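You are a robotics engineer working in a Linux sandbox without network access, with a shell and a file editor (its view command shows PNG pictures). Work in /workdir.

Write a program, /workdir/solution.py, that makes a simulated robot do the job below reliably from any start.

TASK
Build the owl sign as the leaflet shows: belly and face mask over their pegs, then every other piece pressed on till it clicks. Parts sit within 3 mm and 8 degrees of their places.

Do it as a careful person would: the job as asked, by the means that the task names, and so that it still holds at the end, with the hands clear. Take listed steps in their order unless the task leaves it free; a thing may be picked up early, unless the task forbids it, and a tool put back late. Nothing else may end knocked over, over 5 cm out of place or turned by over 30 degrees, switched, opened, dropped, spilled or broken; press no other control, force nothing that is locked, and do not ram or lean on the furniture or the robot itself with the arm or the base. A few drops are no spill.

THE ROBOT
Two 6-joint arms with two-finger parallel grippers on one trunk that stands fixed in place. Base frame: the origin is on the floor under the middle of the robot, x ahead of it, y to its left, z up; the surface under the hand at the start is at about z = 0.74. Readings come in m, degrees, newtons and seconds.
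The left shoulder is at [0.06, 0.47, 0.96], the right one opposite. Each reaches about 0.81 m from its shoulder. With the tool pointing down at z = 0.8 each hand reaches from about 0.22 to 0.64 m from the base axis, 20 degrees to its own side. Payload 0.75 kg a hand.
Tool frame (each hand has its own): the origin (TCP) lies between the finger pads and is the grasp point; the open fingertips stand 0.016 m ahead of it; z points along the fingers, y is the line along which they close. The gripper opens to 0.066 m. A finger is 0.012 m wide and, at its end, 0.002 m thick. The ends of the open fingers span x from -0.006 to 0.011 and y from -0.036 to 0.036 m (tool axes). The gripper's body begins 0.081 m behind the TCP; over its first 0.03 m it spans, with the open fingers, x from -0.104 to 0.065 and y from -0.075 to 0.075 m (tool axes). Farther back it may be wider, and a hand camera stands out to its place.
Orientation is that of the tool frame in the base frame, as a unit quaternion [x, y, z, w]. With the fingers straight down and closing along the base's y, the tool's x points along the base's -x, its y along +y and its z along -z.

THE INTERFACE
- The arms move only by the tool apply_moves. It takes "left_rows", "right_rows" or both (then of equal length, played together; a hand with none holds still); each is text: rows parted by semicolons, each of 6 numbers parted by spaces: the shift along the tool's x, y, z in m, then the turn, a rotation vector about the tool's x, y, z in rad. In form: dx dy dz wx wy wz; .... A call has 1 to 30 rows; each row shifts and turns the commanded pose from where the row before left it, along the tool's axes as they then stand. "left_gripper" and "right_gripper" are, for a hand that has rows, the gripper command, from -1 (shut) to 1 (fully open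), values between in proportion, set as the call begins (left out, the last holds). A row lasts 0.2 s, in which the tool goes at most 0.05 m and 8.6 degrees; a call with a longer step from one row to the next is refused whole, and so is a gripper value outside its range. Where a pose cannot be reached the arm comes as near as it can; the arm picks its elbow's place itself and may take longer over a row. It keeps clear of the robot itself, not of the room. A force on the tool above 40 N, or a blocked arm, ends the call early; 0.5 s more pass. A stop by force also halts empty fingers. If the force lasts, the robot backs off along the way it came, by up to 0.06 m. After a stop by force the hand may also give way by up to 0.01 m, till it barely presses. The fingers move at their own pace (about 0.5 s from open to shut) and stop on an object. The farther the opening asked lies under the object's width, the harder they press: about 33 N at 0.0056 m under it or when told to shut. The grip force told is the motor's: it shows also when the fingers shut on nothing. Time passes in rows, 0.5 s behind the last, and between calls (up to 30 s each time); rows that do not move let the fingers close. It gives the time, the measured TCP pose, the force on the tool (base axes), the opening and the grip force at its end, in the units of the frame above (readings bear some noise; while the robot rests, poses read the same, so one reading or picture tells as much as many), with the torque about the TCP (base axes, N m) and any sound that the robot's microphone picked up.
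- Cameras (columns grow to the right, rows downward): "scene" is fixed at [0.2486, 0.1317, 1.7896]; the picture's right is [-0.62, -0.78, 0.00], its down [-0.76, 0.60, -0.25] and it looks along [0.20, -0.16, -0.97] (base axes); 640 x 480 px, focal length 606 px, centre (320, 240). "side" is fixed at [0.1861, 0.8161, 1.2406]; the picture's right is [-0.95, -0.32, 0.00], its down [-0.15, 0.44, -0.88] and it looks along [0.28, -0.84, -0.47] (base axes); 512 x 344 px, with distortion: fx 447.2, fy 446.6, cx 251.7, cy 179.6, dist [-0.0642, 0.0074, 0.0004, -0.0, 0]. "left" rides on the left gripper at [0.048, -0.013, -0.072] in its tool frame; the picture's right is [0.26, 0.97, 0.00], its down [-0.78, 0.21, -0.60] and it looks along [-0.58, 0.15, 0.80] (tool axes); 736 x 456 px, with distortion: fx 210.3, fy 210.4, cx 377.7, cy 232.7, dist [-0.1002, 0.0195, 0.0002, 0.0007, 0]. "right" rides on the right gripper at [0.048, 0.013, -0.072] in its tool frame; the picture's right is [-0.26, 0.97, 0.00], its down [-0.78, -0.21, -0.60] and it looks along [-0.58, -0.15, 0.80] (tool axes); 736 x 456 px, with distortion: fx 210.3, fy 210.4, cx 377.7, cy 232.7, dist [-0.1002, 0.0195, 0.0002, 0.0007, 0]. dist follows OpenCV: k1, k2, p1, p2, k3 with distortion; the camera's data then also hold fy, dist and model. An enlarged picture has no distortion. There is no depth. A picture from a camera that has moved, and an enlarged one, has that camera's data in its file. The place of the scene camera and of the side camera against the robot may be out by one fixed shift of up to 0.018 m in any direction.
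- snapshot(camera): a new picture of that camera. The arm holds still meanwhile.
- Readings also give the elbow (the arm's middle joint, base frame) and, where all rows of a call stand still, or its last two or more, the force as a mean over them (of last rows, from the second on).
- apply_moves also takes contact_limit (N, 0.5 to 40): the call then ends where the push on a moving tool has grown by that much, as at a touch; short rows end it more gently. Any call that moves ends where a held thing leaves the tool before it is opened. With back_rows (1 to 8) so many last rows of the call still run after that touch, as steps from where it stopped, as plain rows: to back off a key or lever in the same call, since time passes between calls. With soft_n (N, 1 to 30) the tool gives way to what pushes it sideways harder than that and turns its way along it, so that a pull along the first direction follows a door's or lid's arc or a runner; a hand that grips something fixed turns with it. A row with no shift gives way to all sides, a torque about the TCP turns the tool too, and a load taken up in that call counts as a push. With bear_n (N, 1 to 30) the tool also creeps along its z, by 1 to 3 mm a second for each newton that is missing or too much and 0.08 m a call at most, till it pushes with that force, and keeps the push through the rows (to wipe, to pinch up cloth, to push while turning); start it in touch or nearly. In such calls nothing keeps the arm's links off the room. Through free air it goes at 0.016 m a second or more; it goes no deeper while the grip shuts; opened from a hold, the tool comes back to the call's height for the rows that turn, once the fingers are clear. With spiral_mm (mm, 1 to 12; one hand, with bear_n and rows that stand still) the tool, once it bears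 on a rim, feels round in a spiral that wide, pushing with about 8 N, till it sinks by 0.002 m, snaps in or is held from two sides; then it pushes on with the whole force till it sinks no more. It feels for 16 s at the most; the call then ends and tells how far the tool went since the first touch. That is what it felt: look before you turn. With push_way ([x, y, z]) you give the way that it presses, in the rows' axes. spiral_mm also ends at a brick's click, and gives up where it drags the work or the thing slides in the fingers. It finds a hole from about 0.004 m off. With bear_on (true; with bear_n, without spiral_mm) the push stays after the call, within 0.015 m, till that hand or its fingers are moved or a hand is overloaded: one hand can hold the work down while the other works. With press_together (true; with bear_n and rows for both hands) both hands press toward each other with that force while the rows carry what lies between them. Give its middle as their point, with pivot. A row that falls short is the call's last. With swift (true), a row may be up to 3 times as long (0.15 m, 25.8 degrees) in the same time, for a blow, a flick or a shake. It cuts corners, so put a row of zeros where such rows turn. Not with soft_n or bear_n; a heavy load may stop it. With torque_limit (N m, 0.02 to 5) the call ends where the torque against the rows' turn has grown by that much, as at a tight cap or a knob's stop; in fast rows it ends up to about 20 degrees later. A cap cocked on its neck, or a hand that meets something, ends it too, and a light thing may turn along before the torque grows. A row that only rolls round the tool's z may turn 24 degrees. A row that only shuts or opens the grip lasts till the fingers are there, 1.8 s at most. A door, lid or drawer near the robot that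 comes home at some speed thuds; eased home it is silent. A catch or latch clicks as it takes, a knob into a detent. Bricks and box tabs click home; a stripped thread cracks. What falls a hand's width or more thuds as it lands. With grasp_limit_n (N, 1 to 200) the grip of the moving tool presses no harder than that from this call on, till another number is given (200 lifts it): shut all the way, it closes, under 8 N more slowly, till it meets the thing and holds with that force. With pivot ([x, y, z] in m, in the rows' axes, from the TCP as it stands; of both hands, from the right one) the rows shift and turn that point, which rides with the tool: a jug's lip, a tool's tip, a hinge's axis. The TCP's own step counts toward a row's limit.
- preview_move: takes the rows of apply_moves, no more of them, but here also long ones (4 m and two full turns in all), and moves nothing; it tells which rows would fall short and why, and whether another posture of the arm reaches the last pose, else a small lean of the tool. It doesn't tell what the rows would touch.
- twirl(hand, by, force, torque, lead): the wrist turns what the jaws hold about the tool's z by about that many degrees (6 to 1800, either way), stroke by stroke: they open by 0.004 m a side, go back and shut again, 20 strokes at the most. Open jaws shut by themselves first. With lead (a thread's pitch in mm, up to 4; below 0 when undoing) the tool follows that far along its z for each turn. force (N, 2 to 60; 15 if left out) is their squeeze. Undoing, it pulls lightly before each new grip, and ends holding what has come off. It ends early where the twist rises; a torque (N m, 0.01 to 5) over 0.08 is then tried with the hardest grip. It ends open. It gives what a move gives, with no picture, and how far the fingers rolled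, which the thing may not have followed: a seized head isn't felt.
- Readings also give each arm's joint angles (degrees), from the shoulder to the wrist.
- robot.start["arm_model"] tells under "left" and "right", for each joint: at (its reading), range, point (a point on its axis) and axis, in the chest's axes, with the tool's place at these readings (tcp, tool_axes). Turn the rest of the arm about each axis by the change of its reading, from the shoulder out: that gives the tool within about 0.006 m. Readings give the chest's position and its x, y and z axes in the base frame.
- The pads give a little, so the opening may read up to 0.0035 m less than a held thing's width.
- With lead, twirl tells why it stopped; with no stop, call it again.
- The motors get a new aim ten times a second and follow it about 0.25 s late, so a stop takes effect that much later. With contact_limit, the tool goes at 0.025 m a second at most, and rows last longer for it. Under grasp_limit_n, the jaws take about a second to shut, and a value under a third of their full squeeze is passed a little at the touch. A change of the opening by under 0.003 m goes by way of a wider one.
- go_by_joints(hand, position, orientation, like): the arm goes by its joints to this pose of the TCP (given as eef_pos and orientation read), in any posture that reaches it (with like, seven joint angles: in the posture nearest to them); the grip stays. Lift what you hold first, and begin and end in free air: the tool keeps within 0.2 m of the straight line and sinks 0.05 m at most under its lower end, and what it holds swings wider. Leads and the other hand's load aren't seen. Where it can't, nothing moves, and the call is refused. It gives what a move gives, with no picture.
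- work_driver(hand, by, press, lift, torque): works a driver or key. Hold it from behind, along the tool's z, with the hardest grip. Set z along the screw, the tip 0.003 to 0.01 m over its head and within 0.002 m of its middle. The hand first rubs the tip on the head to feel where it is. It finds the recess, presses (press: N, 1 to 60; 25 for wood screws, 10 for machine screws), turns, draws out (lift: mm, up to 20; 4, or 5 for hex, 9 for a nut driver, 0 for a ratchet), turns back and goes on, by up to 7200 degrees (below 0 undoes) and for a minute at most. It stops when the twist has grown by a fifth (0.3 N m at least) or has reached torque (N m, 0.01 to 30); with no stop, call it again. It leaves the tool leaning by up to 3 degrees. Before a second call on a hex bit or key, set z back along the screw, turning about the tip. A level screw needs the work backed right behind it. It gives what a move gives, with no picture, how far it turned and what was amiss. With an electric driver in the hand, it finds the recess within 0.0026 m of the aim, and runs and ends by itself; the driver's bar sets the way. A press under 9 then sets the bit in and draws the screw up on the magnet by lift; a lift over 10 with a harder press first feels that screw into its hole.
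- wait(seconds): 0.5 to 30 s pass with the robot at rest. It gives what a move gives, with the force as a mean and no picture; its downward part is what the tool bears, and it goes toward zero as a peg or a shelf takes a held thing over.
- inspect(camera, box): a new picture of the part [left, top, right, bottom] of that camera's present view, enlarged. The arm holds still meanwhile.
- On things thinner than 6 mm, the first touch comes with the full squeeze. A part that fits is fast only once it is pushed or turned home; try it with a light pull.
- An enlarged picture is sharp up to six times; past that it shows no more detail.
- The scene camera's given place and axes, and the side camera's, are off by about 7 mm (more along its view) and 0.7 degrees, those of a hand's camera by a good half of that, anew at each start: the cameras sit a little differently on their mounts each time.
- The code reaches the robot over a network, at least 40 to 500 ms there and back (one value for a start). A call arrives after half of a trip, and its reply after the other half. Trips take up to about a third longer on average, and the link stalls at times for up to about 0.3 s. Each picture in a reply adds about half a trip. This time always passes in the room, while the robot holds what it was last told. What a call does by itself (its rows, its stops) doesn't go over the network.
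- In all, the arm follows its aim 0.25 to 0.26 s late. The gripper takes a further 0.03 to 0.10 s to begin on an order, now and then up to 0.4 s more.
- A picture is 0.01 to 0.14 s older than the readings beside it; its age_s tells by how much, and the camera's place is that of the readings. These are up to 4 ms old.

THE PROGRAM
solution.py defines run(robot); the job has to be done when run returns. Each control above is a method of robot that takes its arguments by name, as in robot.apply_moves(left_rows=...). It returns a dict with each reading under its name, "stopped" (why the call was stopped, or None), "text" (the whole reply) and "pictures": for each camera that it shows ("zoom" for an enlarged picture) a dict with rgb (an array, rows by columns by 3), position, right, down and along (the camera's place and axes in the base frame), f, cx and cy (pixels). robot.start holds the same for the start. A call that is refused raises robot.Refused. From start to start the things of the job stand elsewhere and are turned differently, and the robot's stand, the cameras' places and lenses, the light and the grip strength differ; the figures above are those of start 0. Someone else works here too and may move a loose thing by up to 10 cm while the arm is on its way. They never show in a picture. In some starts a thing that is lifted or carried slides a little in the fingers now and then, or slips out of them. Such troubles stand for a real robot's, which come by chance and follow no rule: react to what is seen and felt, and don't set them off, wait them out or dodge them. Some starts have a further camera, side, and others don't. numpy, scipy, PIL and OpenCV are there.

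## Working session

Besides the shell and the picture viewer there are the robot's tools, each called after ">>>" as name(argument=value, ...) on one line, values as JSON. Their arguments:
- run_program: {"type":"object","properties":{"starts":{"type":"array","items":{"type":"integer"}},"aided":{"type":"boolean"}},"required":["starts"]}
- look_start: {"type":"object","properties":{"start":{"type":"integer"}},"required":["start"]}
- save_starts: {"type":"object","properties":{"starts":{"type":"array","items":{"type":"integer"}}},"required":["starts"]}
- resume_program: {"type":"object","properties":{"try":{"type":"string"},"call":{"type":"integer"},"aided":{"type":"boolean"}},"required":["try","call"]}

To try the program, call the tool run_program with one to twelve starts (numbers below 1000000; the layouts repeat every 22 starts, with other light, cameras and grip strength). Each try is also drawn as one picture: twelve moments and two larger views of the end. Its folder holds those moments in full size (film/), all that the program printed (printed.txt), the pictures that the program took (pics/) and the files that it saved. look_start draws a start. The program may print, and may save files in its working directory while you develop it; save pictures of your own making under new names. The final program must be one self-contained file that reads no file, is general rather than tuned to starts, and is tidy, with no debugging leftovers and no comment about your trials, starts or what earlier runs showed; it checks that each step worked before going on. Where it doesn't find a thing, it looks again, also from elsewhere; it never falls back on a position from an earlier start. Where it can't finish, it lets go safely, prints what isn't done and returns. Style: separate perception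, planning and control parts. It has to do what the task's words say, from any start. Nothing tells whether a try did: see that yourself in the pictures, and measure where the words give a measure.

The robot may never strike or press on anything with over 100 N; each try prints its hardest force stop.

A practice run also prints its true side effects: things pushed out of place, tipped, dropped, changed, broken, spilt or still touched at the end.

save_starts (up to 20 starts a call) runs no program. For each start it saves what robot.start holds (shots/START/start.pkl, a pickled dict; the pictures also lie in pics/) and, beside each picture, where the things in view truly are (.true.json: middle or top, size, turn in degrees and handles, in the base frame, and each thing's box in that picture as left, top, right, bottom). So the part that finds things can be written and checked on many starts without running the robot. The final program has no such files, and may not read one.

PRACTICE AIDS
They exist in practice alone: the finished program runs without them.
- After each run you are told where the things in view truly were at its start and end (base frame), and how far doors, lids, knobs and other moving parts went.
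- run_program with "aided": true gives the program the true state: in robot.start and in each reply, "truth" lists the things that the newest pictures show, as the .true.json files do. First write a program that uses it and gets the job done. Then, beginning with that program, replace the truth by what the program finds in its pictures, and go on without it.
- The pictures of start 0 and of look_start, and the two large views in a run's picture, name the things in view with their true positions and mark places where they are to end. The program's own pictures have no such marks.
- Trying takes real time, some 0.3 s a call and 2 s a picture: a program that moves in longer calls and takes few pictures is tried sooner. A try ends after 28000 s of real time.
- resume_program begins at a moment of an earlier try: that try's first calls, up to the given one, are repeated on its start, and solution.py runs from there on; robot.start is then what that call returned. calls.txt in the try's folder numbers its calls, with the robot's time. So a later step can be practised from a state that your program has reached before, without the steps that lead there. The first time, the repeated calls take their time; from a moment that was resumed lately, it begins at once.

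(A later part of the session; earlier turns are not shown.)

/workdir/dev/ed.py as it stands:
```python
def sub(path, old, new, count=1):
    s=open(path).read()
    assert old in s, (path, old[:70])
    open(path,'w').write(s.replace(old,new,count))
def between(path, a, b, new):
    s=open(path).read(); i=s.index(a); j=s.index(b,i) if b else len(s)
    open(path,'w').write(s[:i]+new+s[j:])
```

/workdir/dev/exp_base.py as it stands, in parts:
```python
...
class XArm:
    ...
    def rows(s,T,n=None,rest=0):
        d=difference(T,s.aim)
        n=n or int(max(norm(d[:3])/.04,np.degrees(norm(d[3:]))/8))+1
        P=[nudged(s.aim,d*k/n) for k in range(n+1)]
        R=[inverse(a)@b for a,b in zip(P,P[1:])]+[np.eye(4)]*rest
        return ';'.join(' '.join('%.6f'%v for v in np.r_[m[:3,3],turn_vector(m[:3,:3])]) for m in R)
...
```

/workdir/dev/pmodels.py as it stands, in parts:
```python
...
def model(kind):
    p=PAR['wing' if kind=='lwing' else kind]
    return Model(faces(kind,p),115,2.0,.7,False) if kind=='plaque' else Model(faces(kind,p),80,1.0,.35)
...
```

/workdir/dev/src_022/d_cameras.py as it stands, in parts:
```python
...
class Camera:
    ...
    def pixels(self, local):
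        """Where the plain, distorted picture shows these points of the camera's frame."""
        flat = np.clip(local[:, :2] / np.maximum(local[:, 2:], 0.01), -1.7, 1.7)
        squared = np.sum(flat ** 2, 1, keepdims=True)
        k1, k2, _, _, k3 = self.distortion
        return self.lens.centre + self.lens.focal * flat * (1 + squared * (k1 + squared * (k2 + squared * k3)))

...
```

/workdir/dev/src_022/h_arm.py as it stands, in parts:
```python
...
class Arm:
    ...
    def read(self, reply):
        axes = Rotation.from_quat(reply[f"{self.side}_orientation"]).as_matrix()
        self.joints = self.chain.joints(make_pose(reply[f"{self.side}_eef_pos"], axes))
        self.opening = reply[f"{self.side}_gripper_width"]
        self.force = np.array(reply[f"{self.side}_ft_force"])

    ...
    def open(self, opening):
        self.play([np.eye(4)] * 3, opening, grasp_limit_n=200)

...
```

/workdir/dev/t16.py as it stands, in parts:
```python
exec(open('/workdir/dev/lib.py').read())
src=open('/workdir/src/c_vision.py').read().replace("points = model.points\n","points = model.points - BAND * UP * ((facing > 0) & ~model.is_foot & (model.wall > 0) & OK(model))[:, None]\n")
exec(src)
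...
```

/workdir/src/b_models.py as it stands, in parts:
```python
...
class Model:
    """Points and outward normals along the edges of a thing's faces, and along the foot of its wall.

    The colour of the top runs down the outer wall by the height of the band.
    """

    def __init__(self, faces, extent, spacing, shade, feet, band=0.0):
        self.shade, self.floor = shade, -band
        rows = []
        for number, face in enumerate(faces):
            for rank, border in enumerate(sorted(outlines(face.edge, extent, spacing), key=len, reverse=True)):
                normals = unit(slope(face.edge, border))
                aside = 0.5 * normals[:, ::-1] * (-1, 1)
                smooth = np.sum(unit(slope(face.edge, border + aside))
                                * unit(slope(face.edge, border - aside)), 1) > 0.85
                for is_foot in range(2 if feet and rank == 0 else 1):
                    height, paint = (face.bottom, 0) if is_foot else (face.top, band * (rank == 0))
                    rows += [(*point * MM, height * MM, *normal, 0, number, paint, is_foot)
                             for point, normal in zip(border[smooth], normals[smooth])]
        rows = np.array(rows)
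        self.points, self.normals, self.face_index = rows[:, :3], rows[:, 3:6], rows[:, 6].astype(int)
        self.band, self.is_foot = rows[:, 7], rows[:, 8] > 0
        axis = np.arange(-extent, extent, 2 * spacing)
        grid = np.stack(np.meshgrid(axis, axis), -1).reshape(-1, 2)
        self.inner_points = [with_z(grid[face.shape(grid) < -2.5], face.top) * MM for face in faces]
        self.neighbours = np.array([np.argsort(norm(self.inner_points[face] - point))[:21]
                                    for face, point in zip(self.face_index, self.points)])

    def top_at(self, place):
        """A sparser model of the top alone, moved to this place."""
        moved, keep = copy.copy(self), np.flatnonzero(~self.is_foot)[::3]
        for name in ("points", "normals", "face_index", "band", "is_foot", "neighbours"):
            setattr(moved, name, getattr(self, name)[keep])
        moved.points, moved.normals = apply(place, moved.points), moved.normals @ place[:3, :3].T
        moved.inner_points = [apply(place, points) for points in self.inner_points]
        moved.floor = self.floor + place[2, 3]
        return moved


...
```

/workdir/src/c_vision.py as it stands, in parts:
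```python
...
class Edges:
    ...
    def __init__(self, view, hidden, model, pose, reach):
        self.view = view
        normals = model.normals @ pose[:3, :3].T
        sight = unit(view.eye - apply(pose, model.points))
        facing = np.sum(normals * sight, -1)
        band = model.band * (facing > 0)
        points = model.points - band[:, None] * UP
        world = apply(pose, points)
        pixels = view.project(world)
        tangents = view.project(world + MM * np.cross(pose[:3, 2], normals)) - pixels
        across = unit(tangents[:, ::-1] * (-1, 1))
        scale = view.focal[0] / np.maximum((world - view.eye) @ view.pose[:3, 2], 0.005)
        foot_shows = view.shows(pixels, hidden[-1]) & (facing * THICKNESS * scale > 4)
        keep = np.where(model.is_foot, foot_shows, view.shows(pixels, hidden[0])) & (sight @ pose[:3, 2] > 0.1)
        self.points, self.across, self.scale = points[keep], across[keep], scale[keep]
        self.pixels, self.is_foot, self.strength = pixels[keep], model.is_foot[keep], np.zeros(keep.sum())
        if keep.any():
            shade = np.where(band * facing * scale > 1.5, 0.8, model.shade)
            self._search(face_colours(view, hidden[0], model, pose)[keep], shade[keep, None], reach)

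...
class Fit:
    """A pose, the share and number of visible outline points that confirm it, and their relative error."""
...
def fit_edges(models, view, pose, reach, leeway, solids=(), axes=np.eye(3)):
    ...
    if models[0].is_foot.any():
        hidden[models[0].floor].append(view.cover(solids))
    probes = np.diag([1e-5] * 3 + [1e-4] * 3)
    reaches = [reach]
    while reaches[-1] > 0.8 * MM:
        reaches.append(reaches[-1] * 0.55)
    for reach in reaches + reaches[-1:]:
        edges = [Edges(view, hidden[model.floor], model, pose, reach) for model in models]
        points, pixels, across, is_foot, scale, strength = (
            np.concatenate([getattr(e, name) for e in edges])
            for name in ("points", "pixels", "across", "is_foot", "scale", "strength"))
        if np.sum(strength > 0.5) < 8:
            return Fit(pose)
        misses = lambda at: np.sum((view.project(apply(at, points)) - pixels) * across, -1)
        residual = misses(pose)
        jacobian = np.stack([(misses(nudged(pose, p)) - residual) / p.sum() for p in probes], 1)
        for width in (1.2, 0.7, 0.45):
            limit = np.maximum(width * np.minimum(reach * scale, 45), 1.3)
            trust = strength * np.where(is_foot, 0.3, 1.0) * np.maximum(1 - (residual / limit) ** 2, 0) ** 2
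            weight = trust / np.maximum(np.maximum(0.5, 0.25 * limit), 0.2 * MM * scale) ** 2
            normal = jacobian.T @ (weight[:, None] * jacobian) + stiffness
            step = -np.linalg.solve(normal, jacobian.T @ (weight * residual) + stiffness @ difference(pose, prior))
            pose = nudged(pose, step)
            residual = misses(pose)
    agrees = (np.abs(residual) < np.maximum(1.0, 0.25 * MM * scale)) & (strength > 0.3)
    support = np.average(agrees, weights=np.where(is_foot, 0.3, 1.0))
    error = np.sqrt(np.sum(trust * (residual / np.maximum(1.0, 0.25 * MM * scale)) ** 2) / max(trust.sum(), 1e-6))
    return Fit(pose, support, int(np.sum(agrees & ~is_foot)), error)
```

View /workdir/view/a.png

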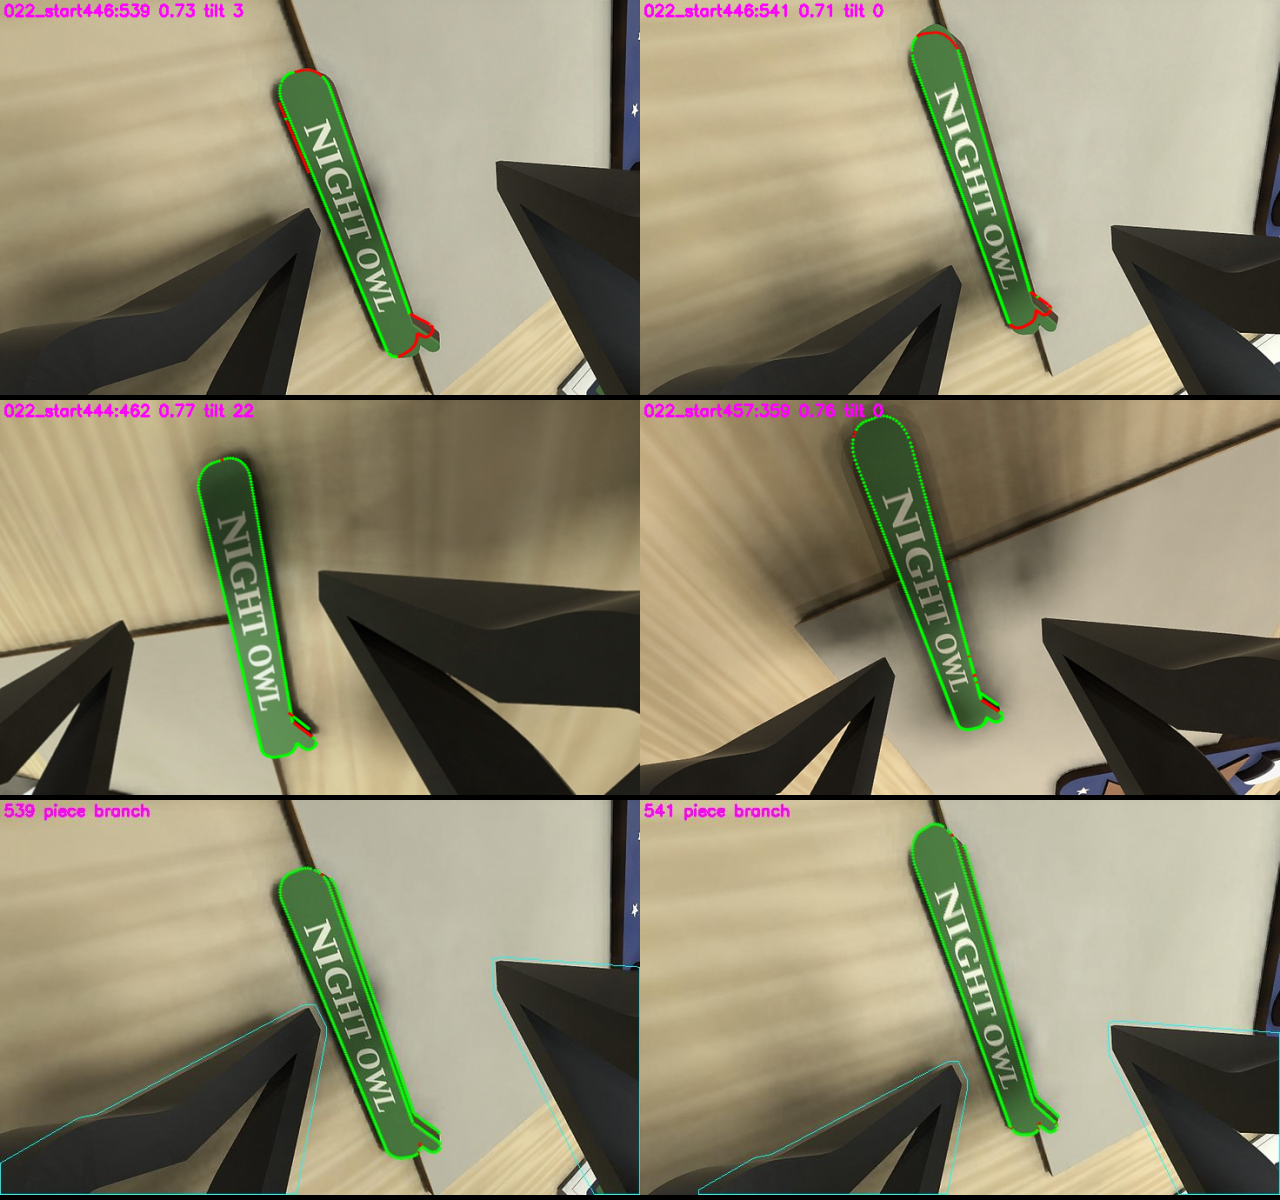

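```bash
cd /workdir && python3 - <<'EOF'
exec(open('dev/ed.py').read())
p='src/b_models.py'
sub(p,'''        self.band, self.is_foot = rows[:, 7], rows[:, 8] > 0
''','''        self.band, self.is_foot = rows[:, 7], rows[:, 8] > 0
        squares = self.normals[:, :2] ** 2
        self.weights = np.mean(squares / squares.mean(0), 1) * np.where(self.is_foot, 0.3, 1.0)
''')
sub(p,'"band", "is_foot", "neighbours")','"band", "is_foot", "weights", "neighbours")')
sub(p,'''    The colour of the top runs down the outer wall by the height of the band.
''','''    The colour of the top runs down the outer wall by the height of the band. Edges that face a rare way weigh more.
''')
p='src/c_vision.py'
sub(p,'''        self.pixels, self.is_foot, self.strength = pixels[keep], model.is_foot[keep], np.zeros(keep.sum())
''','''        self.pixels, self.is_foot, self.weights = pixels[keep], model.is_foot[keep], model.weights[keep]
        self.strength = np.zeros(keep.sum())
''')
sub(p,'''        points, pixels, across, is_foot, scale, strength = (''','''        points, pixels, across, is_foot, weights, scale, strength = (''')
sub(p,'''"across", "is_foot", "scale", "strength"))''','''"across", "is_foot", "weights", "scale", "strength"))''')
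sub(p,'''trust = strength * np.where(is_foot, 0.3, 1.0) * np.maximum''','''trust = strength * weights * np.maximum''')
sub(p,'''    support = np.average(agrees, weights=np.where(is_foot, 0.3, 1.0))
''','')
sub(p,'return Fit(pose, support, int(','return Fit(pose, np.average(agrees, weights=weights), int(')
EOF
(python3 dev/t18.py piece new 022 > /tmp/a.txt & (python3 dev/t18.py load new 022; python3 dev/t11.py) > /tmp/b.txt; wait); cat /tmp/a.txt /tmp/b.txt
```

```text
piece 214 mean 0.974 time 0.31
022_start440 92 piece face mask -0.07->-0.06 [-1.4  1.7  1.  -0.3 -8.7  1.4]
022_start443 226 piece beak 0.88->0.87 [ 1.1 -0.  -2.5 -1.1 -3.3 -0.9]
022_start444 462 piece branch 0.81->0.72 [-0.1 -0.   0.  -0.3 -5.5 -0.2]
022_start446 541 piece branch 0.71->0.68 [ 0.1 -0.   0.  -0.2  0.1  0. ]
022_start450 57 piece belly -0.08->-0.08 [ -0.3   2.1   1.5 -17.3  -2.1 -21.6]
022_start450 382 piece moon 0.71->0.68 [ 0.  -0.   0.   0.   0.1  0.1]
022_start450 383 piece moon 0.67->0.67 [ 0.1  0.  -0.1 -0.1 -0.   0. ]
022_start454 491 piece branch 0.74->0.75 [ 0.5 -0.9 -2.7 15.  10.1 -0.2]
022_start457 359 piece branch 0.64->0.75 [ 0.9 -0.4 -2.9  0.3 19.6 -0.1]
022_start460 59 piece belly -0.11->-0.14 [ -2.9   5.2   0.8  -1.5 -35.5  -0.6]
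022_start461 183 piece right wing -0.00->-0.00 [-0.7  1.1 -0.1  0.8  0.5  2.1]
load 267 mean 0.973 time 0.31
022_start441 260 load beak 0.96->1.00 [ 0.1 -0.  -0.   1.4  4.6 -0. ]
022_start446 334 load beak 0.93->0.95 [-0.1  0.4  1.6 -3.5 -1.8  0.5]
022_start446 441 load moon 0.65->0.64 [-0.4  0.2  0.2 -0.1 -0.2 -4.2]
022_start446 551 load branch 0.92->0.99 [ 7.7  0.3 -2.5  3.2  4.4  1.1]
022_start446 567 load branch 0.88->0.99 [-0.3 -3.3 -2.7 -0.3 10.5  0.2]
022_start449 450 load branch 0.82->0.95 [ 1.6 -1.2 -5.4 -4.4  0.4 -1.5]
022_start449 474 load branch 0.84->0.89 [-0.6  0.5  1.9 -1.1  1.1 -0.6]
022_start461 232 load beak 0.93->1.00 [-0.  -0.2 -0.   6.5  1.   0.6]
221    8 right  1.20; left w 1.16; belly 1.14; moon 0.97; eye 0.97; face m 0.92; branch 0.83; beak 0.83; 
222    8 belly 1.24; left w 1.12; right  1.03; beak 0.97; eye 0.96; moon 0.95; face m 0.95; branch 0.86; 
223    8 belly 1.26; right  1.20; left w 1.14; moon 0.97; face m 0.96; eye 0.96; beak 0.95; branch 0.89; 
224    8 left w 1.17; belly 1.14; right  1.10; moon 0.98; eye 0.96; face m 0.94; beak 0.94; branch 0.47 **[-1.  2.  6.] yaw-4 tilt34/23 ; 
225    7 belly 1.26; left w 1.21 **[-3.  2. -6.] yaw2 tilt20/0 ; eye 0.97; face m 0.97; right  0.95 **[-3. -3. -9.] yaw-16 tilt22/9 ; moon 0.92; branch 0.52 **[ 3.  3. 13.] yaw4 tilt47/0 ; 
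226    8 belly 1.27; left w 1.24; right  1.23; eye 0.97; beak 0.97; face m 0.96; moon 0.93; branch 0.79; 
228    8 belly 1.25; left w 1.19; right  1.16 **[ 2.  1. -1.] yaw0 tilt15/0 ; eye 0.97; moon 0.96; face m 0.94; beak 0.90; branch 0.86; 
229    8 belly 1.27; right  1.25; left w 1.18; beak 0.98; moon 0.98; eye 0.97; face m 0.96; branch 0.92; 
233    8 belly 1.28; right  1.23 **[  7.  -5. -19.] yaw5 tilt28/0 ; left w 1.19; eye 0.97; face m 0.97; beak 0.96; moon 0.93; branch 0.93; 
237    8 belly 1.23; right  1.18; left w 1.14; moon 0.97; eye 0.97; face m 0.95; branch 0.90; beak 0.84; 
238    8 belly 1.27; left w 1.22 **[-1.  4.  2.] yaw-1 tilt12/0 ; right  1.02 **[-3.  6.  4.] yaw-4 tilt14/0 ; eye 0.97; moon 0.97; face m 0.96; beak 0.95; branch 0.89; 
239    8 belly 1.26; left w 1.22; right  1.15; moon 0.97; eye 0.97; face m 0.93; branch 0.90; beak 0.84; 
```

```bash
cd /workdir && wc -l src/*.py && ls dev runs 2>/dev/null | head -100
```

```text
  202 src/a_geometry.py
  171 src/b_models.py
  202 src/c_vision.py
   69 src/d_cameras.py
  246 src/d_search.py
  104 src/e_kinematics.py
  103 src/f_world.py
  253 src/g_planner.py
  150 src/h_arm.py
  371 src/i_task.py
 1871 total
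dev:
build.sh
colours.py
debug.py
ed.py
exp5.py
exp6.py
exp7.py
exp8.py
exp9.py
exp_base.py
hand.pkl
kin0.py
lay.py
leaf.py
lib.py
mont.py
overview.py
par.json
pegs.py
plot.py
pmodels.py
rect.py
rect2.py
refine.py
src_020
src_022
sum.sh
t1.py
t10.py
t11.py
t12.py
t13.py
t14.py
t15.py
t16.py
t17.py
t18.py
t19.py
t2.py
t3.py
t4.py
t5.py
t6.py
t7.py
t8.py
t9.py

runs:
003_start5
004_start6
005_start7
006_start2
006_start3
006_start4
006_start8
007_start0
007_start10
007_start17
007_start20
008_start0
008_start1
008_start21
009_start0
009_start21
010_start21
011_start221
011_start222
011_start223
011_start224
011_start225
011_start226
011_start228
011_start229
011_start233
011_start237
011_start238
011_start239
012_start7
013_start7
014_start7
015_start11
015_start7
016_start11
016_start7
017_start7
018_start11
018_start7
019_start11
020_start4
020_start8
021_start13
021_start2
021_start7
021_start8
022_start440
022_start441
022_start443
022_start444
022_start446
```

```bash
cd /workdir && cat src/i_task.py
```

```text
# ----------------------------------------------------------------------------
# Control: going places and looking at things
# ----------------------------------------------------------------------------

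PLAQUE_TOP = 0.759
COMPASS = np.array([(1, 0, 0), (0, 1, 0), (-1, 0, 0), (0, -1, 0)], float)


class Scout:
    """Takes the arms and their cameras about, and keeps what is known of the table up to date."""

    def __init__(self, robot):
        self.link = Link(robot)
        self.arms = [Arm(self.link, side) for side in ("left", "right")]
        self.scene = Camera(self.link, "scene")
        self.scene_pose = None
        self.world = None

    def park(self, arm):
        if not arm.is_parked:
            goal = make_pose((0.25, np.copysign(0.53, arm.chain.shoulder[1]), 1.02), tool_axes(0.0, 0.0))
            arm.follow(travel_path(self.world, arm, goal) if self.world else [goal], 0.04, FULL_OPENING)
            arm.is_parked = True

    def travel(self, arm, goal, opening=None):
        if arm is None:
            raise Setback("no arm reaches there")
        for other in self.arms:
            if other is not arm:
                self.park(other)
        arm.follow(travel_path(self.world, arm, goal), 0.02 if arm.load else 0.03, opening)

    def overview(self):
        """The scene camera's view of the table with the arms out of the way; the plaque is found in it."""
        for arm in self.arms:
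            self.park(arm)
        corners = np.array([(x, y, PLAQUE_TOP) for x in (0.2, 0.8) for y in (-0.52, 0.52)])
        view = self.scene.mosaic(apply(inverse(self.scene.lens.given_pose), corners), 2.2)
        if self.world:
            view.pose = self.scene_pose
            fit = refine_plaque(view, self.world.plaque, self.world.done, 2 * MM)
            if fit.support < 0.6:
                fit = find_plaque(view, PLAQUE_TOP, self.world.done)
        else:
            fit = find_plaque(view, PLAQUE_TOP, [])
        if fit.support < 0.4:
            raise Setback("the plaque is not to be seen")
        level = flat_pose(*view.on_level(view.project(fit.pose[:3, 3]), PLAQUE_TOP), yaw_of(fit.pose))
        if self.world:
            self.world.plaque = level if tilt_of(fit.pose) < 0.03 else fit.pose
        else:
            self.scene_pose = view.pose = level @ inverse(fit.pose) @ view.pose
            board = find_board(view, PLAQUE_TOP - THICKNESS)
            self.world = World(level, board, find_leaflet(view, board[2, 3] - BOARD_THICKNESS))
        return view

    def note_pieces(self, kinds, view, on_plaque):
        z = PLAQUE_TOP + (10 if on_plaque else -3) * MM
        for _, kind, pose in find_pieces(kinds, view, z, lambda point: self.world.may_hold_piece(point, on_plaque)):
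            self.world.note(kind, pose, view.eye)

    def survey(self):
        """Find the plaque and the pieces that are not on it yet."""
        view = self.overview()
        self.world.loose = []
        for on_plaque in (False, True):
            self.note_pieces(self.world.missing(), view, on_plaque)

    def search(self, kind):
        """Look over the table with the hand cameras till a piece of this kind is seen."""
        for x, y in ((0.5, 0.05), (0.3, 0.12), (0.55, 0.3), (0.32, 0.4), (0.3, -0.12), (0.55, -0.3), (0.32, -0.4)):
            point = np.array([x, y, self.world.table])
            arm, pose = upright_pose(self.world, self.arms, point + 0.13 * UP)
            self.travel(arm, pose, FULL_OPENING)
            self.note_pieces([kind], arm.look(point + 0.2 * COMPASS), True)
            if any(piece.kind is kind for piece in self.world.loose):
                return
        raise Setback(f"the {kind.name} is nowhere to be seen")

    def locate(self, kind, place):
        """The loose piece of this kind that is nearest to the place."""
        self.survey()
        if not any(piece.kind is kind for piece in self.world.loose):
            self.search(kind)
        return min((piece for piece in self.world.loose if piece.kind is kind),
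                   key=lambda piece: norm(piece.middle - (self.world.plaque @ place)[:3, 3]))

    def see_plaque(self, arm, doubt):
        """The plaque's pose by the hand's camera, which looks farther afield if the plaque has been moved."""
        world = self.world
        for is_lost in (False, True):
            view = arm.look(apply(world.plaque, PLAQUE_LAYERS[0][1] * (2.2 if is_lost else 1.1)))
            view.foreground += [piece.solid() for piece in world.loose + ([arm.held()] if arm.load else [])]
            guess = find_plaque(view, PLAQUE_TOP, world.done).pose if is_lost else world.plaque
            fit = refine_plaque(view, guess, world.done, doubt)
            if fit.support > 0.6 and fit.count > 80:
                return fit.pose
        raise Setback("the plaque is not where it was")

    def calibrate(self, arm):
        """Learn the arm's errors from views of the plaque, which has to lie still meanwhile."""
        arm.calibration.forget()
        plaque, misfit = self.world.plaque, 0.0
        for rank, pose in enumerate(calibration_poses(self.world, arm, 5)):
            self.travel(arm, pose)
            seen = self.see_plaque(arm, (12 if rank == 0 else 7) * MM)
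            misfit = arm.calibration.learn(arm.joints, inverse(arm.pose @ arm.mount) @ seen, plaque)
        self.overview()
        if misfit > 6 or norm(difference(self.world.plaque, plaque)[:2]) > 2 * MM:
            arm.calibration.forget()
            raise Setback("the views of the plaque disagree")

    def see_piece(self, arm, piece):
        """Correct the piece's pose by the hand's camera, which looks farther afield if the piece is not there."""
        kind, solids = piece.kind, self.world.standing(piece)
        view = arm.look(piece.middle + (kind.radius + 0.015) * COMPASS)
        score, pose = refine_piece(kind, view, piece.pose, solids, 5 * MM)
        if score < 0.75:
            view = arm.look(piece.middle + (kind.radius + 0.05) * COMPASS)
            for _, _, guess in find_pieces([kind], view, piece.middle[2],
                                           lambda point: self.world.may_hold_piece(point, True, piece)):
                score, pose = max((score, pose), refine_piece(kind, view, guess, solids, 3 * MM),
                                  key=lambda option: option[0])
        if score < 0.55:
            raise Setback(f"the {kind.name} is not where it was")
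        piece.pose = pose

    def see_load(self, arm):
        """Correct the pose of the piece in the hand."""
        kind = arm.load.kind
        if arm.opening < 6 * MM:
            raise Setback(f"the {kind.name} is not in the hand")
        around = kind.middle + (kind.ring - kind.middle) * (1 + 0.008 / kind.radius)
        view = arm.look(apply(arm.held().pose, around))
        fit = refine_load(kind, view, arm.held().pose, arm.pose)
        if fit.support < 0.45:
            raise Setback(f"the {kind.name} sits oddly in the hand")
        arm.load.pose = inverse(arm.pose) @ fit.pose


# ----------------------------------------------------------------------------
# The job
# ----------------------------------------------------------------------------

ATTEMPTS = 8
GRIPPED_FORCE, PRESS_FORCE = 16.0, 22.0
AIMING_BIASES = np.array([(0, 0, 0), (0, 0, 0), (1, 1, 0), (-1, -1, 0)]) * MM


class Builder(Scout):
    """Works through the leaflet's steps."""

    def __init__(self, robot):
        super().__init__(robot)
        self.way_back, self.failed_placings = None, 0

    def clicks_due(self, *kinds):
        """How many pieces are snapped on once these have joined those that are done."""
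        return sum(kind.clicks for kind in (*kinds, *(kind for kind, _ in self.world.done)))

    def size_up(self, piece, place):
        """Plan a grasp from a close look at the piece, taken from over that grasp."""
        pick = Planner(self.world, self.arms, piece, place).pick()
        for _ in range(4):
            arm, pose = (pick.arm, pick.pose) if pick.arm else upright_pose(self.world, self.arms, piece.middle)
            self.travel(arm, arm and shifted(pose, LOOK_HEIGHT * UP), FULL_OPENING)
            self.see_piece(arm, piece)
            pick = Planner(self.world, self.arms, piece, place).pick(Pick(0, arm, pose))
            if pick.arm is None:
                raise Setback(f"no grasp of the {piece.kind.name} is within reach")
            if pick.arm is arm and arm.miss(pick.pose) < 0.02:
                return pick
        raise Setback(f"the views of the {piece.kind.name} disagree")

    def take(self, piece, pick):
        arm, closing = pick.arm, pick.pose[:3, 1]
        back = unit(UP - closing[2] * closing)
        failures = self.world.failed_grasps[piece.kind]
        failures.append(inverse(piece.pose) @ pick.pose)
        arm.approach(shifted(pick.pose, 10 * MM * back), 1.5 * MM, opening_for(pick.width))
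        arm.lower(shifted(pick.pose, 5 * MM * back), 7 * MM)
        if arm.lower(pick.pose, 4 * MM) > 3.5 * MM:
            raise Setback(f"the fingers do not get down beside the {piece.kind.name}")
        arm.close()
        self.world.loose.remove(piece)
        arm.load, self.way_back = Piece(piece.kind, inverse(arm.pose) @ piece.pose), arm.pose
        arm.rise(30 * MM)
        self.see_load(arm)
        failures.pop()

    def lay_down(self, arm, pose):
        """Bring the tool to this pose, where the load lies on something, and let go."""
        self.travel(arm, shifted(pose, 0.02 * UP))
        arm.follow([shifted(pose, 7 * MM * UP)], 5 * MM)
        arm.lower(pose, 4 * MM)
        return self.let_go(arm, 2 * FINGER_ROOM)

    def let_go(self, arm, room):
        """Open before easing off, so that the hand cannot lift the piece again."""
        piece = arm.held()
        self.world.loose.append(piece)
        arm.load = None
        arm.open(arm.opening + room)
        arm.relax()
        arm.rise(LOOK_HEIGHT)
        return piece

    def placing(self, arm, place):
        """The planner for the held piece, and what each of its equal places costs with the grip as it is."""
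        planner = Planner(self.world, self.arms, arm.held(), place)
        return planner, planner.placing_cost(arm, inverse(arm.load.pose)[None], arm.opening)[:, 0]

    def fetch(self, piece, place):
        """Get the piece into a hand in such a way that it can be put in its place. Returns that arm."""
        for _ in range(5):
            pick = self.size_up(piece, place)
            self.take(piece, pick)
            arm, grasp = pick.arm, inverse(pick.arm.load.pose)
            planner, costs = self.placing(arm, place)
            if costs.min() < 2 * REGRASP_COST:
                return arm
            onward, rest = planner.best_rest(arm, grasp)
            if costs.min() < onward + REGRASP_COST:
                return arm
            piece = self.lay_down(arm, rest @ grasp if np.isfinite(onward) else self.way_back)
        raise Setback(f"no way of holding the {piece.kind.name} reaches its place")

    def hover(self, arm, place):
        """Hold the load just over its pegs. Returns the tool's pose at which it would be seated."""
        pegs = PEG_LENGTH + THICKNESS * (arm.load.kind is MASK)
        for _ in range(4):
            planner, costs = self.placing(arm, place)
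            if not np.isfinite(costs.min()):
                raise Setback(f"the {arm.load.kind.name} cannot be put on as it is held")
            seat = lambda: self.world.plaque @ planner.places[np.argmin(costs)] @ inverse(arm.load.pose)
            self.travel(arm, shifted(seat(), (pegs + 0.025) * UP))
            self.see_load(arm)
            self.world.plaque = self.see_plaque(arm, 4 * MM)
            if arm.miss(seat()) < 0.015:
                arm.approach(shifted(seat(), (pegs + MM) * UP), MM)
                return seat()
        raise Setback("the hand does not get over the pegs")

    def put_on(self, arm, place):
        """Lower the load over its pegs, press it if it is to click, and let go. Returns the piece.

        A piece that has not clicked is let go only if the fingers keep it from going down, or as a last resort.
        """
        kind, due = arm.load.kind, self.clicks_due(arm.load.kind)
        for bias in AIMING_BIASES:
            seat = shifted(self.hover(arm, place), bias)
            if arm.lower(shifted(seat, release_height(kind) * UP), 2.5 * MM) < 2.5 * MM:
                fingers_land = self.world.relief().clearance(apply(seat, finger_points(arm.opening))) < 0
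                if kind.clicks:
                    arm.press(GRIPPED_FORCE, due)
                if not kind.clicks or self.link.clicks >= due or fingers_land or self.failed_placings > 1:
                    return self.let_go(arm, 5 * MM)
            arm.relax()
            arm.rise(0.025)
        self.failed_placings += 1
        self.world.failed_grasps[kind].append(inverse(arm.load.pose))
        raise Setback(f"the {kind.name} does not go over its pegs")

    def offset(self, arm, piece, place):
        self.world.plaque = self.see_plaque(arm, 4 * MM)
        self.see_piece(arm, piece)
        return self.world.offset(piece, place)

    def press_on(self, piece, socket, force, due):
        """Press on a piece near one of its sockets with the shut fingertips. Returns the arm."""
        point = apply(piece.pose, (0.6 * socket + 0.4 * piece.kind.middle) * (1, 1, 0))
        arm, pose = upright_pose(self.world, self.arms, point)
        self.travel(arm, arm and shifted(pose, 0.025 * UP), 0.0)
        arm.approach(shifted(pose, 5 * MM * UP), 1.5 * MM)
        arm.press(force, due)
        arm.relax()
        arm.rise(LOOK_HEIGHT)
        arm.open(FULL_OPENING)
        return arm

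    def seat(self, piece, place, arm=None):
        """Whether the piece is all the way on. If it is only partly down its pegs, the fingertips press on it."""
        kind, due = piece.kind, self.clicks_due(piece.kind)
        has_clicked = lambda: kind.clicks and self.link.clicks >= due
        if arm is None:
            arm, pose = upright_pose(self.world, self.arms, piece.middle)
            self.travel(arm, arm and shifted(pose, LOOK_HEIGHT * UP), FULL_OPENING)
        for socket in kind.sockets:
            if has_clicked():
                return True
            aside, height = self.offset(arm, piece, place)
            if aside > 4 * MM or (height < 2 * MM and not kind.clicks):
                return aside <= 4 * MM
            arm = self.press_on(piece, socket, *((PRESS_FORCE, due) if kind.clicks else (8.0, np.inf)))
        if has_clicked():
            return True
        aside, height = self.offset(arm, piece, place)
        return aside < 2.5 * MM and height < (1.5 if kind.clicks else 2) * MM

    def mount(self, kind, place):
        """One attempt at one of the leaflet's steps."""
        piece = self.locate(kind, place)
        if self.world.offset(piece, place)[0] > 8 * MM or not self.seat(piece, place):
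            arm = self.fetch(piece, place)
            piece = self.put_on(arm, place)
            if not self.seat(piece, place, arm):
                raise Setback(f"the {kind.name} is not seated")
        self.world.loose.remove(piece)

    def secure(self):
        """If fewer pieces are snapped on than should be, press on them again, the latest first."""
        due = self.clicks_due()
        if self.link.clicks < due:
            self.overview()
        for kind, place in reversed(self.world.done):
            for socket in kind.sockets:
                if kind.clicks and self.link.clicks < due:
                    self.press_on(Piece(kind, self.world.plaque @ place), socket, PRESS_FORCE, due)
        self.link.clicks = due

    def recover(self):
        """Put back what a hand still holds, and get the hands off the table."""
        for arm in self.arms:
            if arm.is_parked:
                continue
            with contextlib.suppress(Setback):
                arm.relax()
                if arm.load and arm.opening > 6 * MM:
                    arm.rise(0.02)
                    self.lay_down(arm, self.way_back)
            with contextlib.suppress(Setback):
                if arm.load and arm.opening > 6 * MM:
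                    arm.lower(shifted(arm.pose, -0.08 * UP), 4 * MM)
                    self.let_go(arm, 2 * FINGER_ROOM)
                arm.load = None
                arm.open(arm.opening + 5 * MM)
                arm.rise(0.03)

    def persist(self, action, *arguments):
        """Try something till it works. Returns whether it did."""
        for _ in range(ATTEMPTS):
            try:
                action(*arguments)
                return True
            except Setback as setback:
                print(f"Setback: {setback}.")
                self.recover()
        return False

    def build(self):
        """Returns the steps that are not done."""
        if not (self.persist(self.overview) and all(self.persist(self.calibrate, arm) for arm in self.arms)):
            return STEPS
        for number, step in enumerate(STEPS):
            self.failed_placings = 0
            if not self.persist(self.mount, *step):
                return STEPS[number:]
            self.world.done.append(step)
            if not self.persist(self.secure):
                return STEPS[number:]
        return []


def run(robot):
    builder = Builder(robot)
    left_over = builder.build()
    for arm in builder.arms:
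        builder.persist(builder.park, arm)
    print("Not done: " + ", ".join(kind.name for kind, _ in left_over) + "." if left_over else "The owl sign is built.")
```

```bash
cd /workdir && cat src/h_arm.py
```

```text
# ----------------------------------------------------------------------------
# Control: one arm
# ----------------------------------------------------------------------------

class Arm:
    """Moves the tool to poses of the room, making up for false readings and for the joints' sag and friction."""

    # A joint rests at its aim plus SAG, less PLAY if it has been rising and plus PLAY if it has been falling.
    SAG = np.radians([0, 0.5, -0.2, 0, 0.3, 0])
    PLAY = np.radians([0.13, 0.7, 0.2, 0.12, 0.15, 0.12])
    REVERSAL = np.radians([0.1, 0.4, 0.4, 0.3, 0.3, 0.3])
    WEIGHTS = np.array([1, 1, 0.6, 0.06, 0.06, 0.06])

    def __init__(self, link, side):
        self.link, self.side = link, side
        self.chain = Chain(link.start["arm_model"][side], link.start["chest position"])
        self.camera = Camera(link, side)
        self.read(link.start)
        self.calibration = Calibration(self.chain,
                                       inverse(self.chain.forward(self.joints)) @ self.camera.lens.given_pose)
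        self.aim, self.way, self.is_parked = self.joints, np.zeros(6), False
        self.load = None

    def read(self, reply):
        axes = Rotation.from_quat(reply[f"{self.side}_orientation"]).as_matrix()
        self.joints = self.chain.joints(make_pose(reply[f"{self.side}_eef_pos"], axes))
        self.opening = reply[f"{self.side}_gripper_width"]
        self.force = np.array(reply[f"{self.side}_ft_force"])

    @property
    def pose(self):
        return self.calibration.tool(self.joints)

    @property
    def mount(self):
        return self.calibration.mount

    def held(self):
        """The load as it now is in the room."""
        return Piece(self.load.kind, self.pose @ self.load.pose)

    def strain(self, poses):
        return self.chain.strain(self.calibration.joints(poses))

    def look(self, points):
        """An enlarged picture of these points, with the fingers as its foreground."""
        pixels = self.camera.pixels(apply(inverse(self.pose @ self.mount), points))
        view = self.camera.enlarge(pixels.min(0), pixels.max(0))
        self.joints = self.chain.joints(view.given_pose @ inverse(self.calibration.given_mount))
        view.pose = self.pose @ self.mount
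        view.foreground = [apply(self.pose, rings) for rings in finger_solids(self.opening)]
        return view

    def play(self, steps, opening=None, **options):
        """Send rows, each a change of pose in the tool's axes."""
        rows = ";".join(" ".join(f"{value:.6f}" for value in (*step[:3, 3], *turn_vector(step[:3, :3])))
                        for step in steps)
        if opening is not None:
            options[f"{self.side}_gripper"] = float(np.clip(2 * opening / FULL_OPENING - 1, -1, 1))
        reply = self.link.call("apply_moves", **{f"{self.side}_rows": rows}, **options)
        self.read(reply)
        if reply["stopped"] or "out of reach" in reply["text"]:
            self.aim = self.joints
            raise Setback(f"the {self.side} arm did not get through: {reply['stopped'] or 'out of reach'}")

    def aim_for(self, joints):
        return joints - self.SAG + self.PLAY * self.way

    def drive(self, aims, opening=None, touching=False):
        """Command these joint angles, one a row. Only while touching does the aim run ahead of the arm."""
        commands = subdivided(self.chain.forward(np.array([self.aim, *aims])), 0.045, 0.14)
        steps = inverse(commands[:-1]) @ commands[1:]
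        self.is_parked = False
        for first in range(0, len(steps), 30):
            self.play(steps[first:first + 30], opening)
        self.aim = aims[-1] if touching else self.aim_for(self.joints)

    def follow(self, poses, pace, opening=None):
        """Go through the poses, by at most pace a row, taking up each joint's play where it turns back."""
        path = self.calibration.joints(subdivided([self.pose, *poses], pace))
        path = np.vstack([path[:-1], path[-2] + np.outer((0.6, 0.9, 1), path[-1] - path[-2])])
        aims = []
        for before, joints in zip(path, path[1:]):
            self.way = np.clip(self.way + (joints - before) / self.REVERSAL, -1, 1)
            aims.append(self.aim_for(joints))
        self.drive(aims, opening)

    def creep(self, pose, drop, touching=False):
        """A slow step down by drop at most, which takes out most of the sideways error. The shoulder never rises."""
        here = self.pose
        effects = np.array([difference(self.calibration.tool(self.joints + probe), here) / 1e-4
                            for probe in 1e-4 * np.eye(6)])
        wanted = 0.65 * difference(pose, here)
        wanted[2] = np.clip(pose[2, 3] - here[2, 3], -drop, 0)
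        move = lsq_linear(np.vstack([(effects * self.WEIGHTS).T, 0.03 * np.eye(6)]),
                          np.r_[wanted * self.WEIGHTS, np.zeros(6)], (np.where(np.arange(6) == 1, 0, -1), 1), "bvls").x
        way, self.way = self.way, np.clip(self.way + move / self.REVERSAL, -1, 1)
        shares = np.linspace(0, 1, 3 + int(-wanted[2] / (3 * MM)))[1:]
        self.drive(self.aim + np.outer(shares, move + self.PLAY * (self.way - way)), touching=touching)

    def miss(self, pose):
        """How far the tool is to the side of the pose, counting its turn too."""
        return norm(difference(self.pose, pose) * self.WEIGHTS * (1, 1, 0, 1, 1, 1))

    def height_over(self, pose):
        return self.pose[2, 3] - pose[2, 3]

    def approach(self, pose, tolerance, opening=None):
        """Come down to just over the pose, and in line with it."""
        self.follow([shifted(pose, 14 * MM * UP), shifted(pose, 7 * MM * UP)], 8 * MM, opening)
        for _ in range(8):
            if self.miss(pose) < tolerance and self.height_over(pose) < 4 * MM:
                return
            self.creep(pose, np.clip(self.height_over(pose) - 3 * MM, 1.5 * MM, 8 * MM))
        if self.miss(pose) > 2.5 * tolerance:
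            raise Setback(f"the {self.side} arm does not settle")

    def lower(self, pose, step):
        """Step down to the pose, pressing only lightly on what is in the way. Returns the height left."""
        stalls = 0
        while self.height_over(pose) > MM and stalls < 3:
            before = self.height_over(pose)
            self.creep(pose, step, touching=True)
            stalls += 1 if before - self.height_over(pose) < 0.3 * min(step, before) else -0.5 * (stalls > 0)
        return self.height_over(pose)

    def relax(self):
        """Take off whatever push the arm has built up, leaving it where it is."""
        self.way = np.zeros(6)
        self.drive(self.aim + np.outer((0.5, 1), self.aim_for(self.joints) - self.aim))

    def press(self, force, clicks):
        """Bear down ever harder till the count of clicks is up to this one or the force is reached."""
        for _ in range(16):
            if self.link.clicks >= clicks or self.force[2] > force:
                break
            self.creep(shifted(self.pose, -0.01 * UP), 3 * MM, touching=True)

    def rise(self, height):
        self.follow([shifted(self.pose, height * UP)], 6 * MM)

    def open(self, opening):
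        self.play([np.eye(4)] * 3, opening, grasp_limit_n=200)

    def close(self):
        """Shut gently, so that the piece can settle between the fingers, and then firmly."""
        self.play([np.eye(4)] * 6, 0.0, grasp_limit_n=6)
        self.play([np.eye(4)] * 3, 0.0, grasp_limit_n=200)
```

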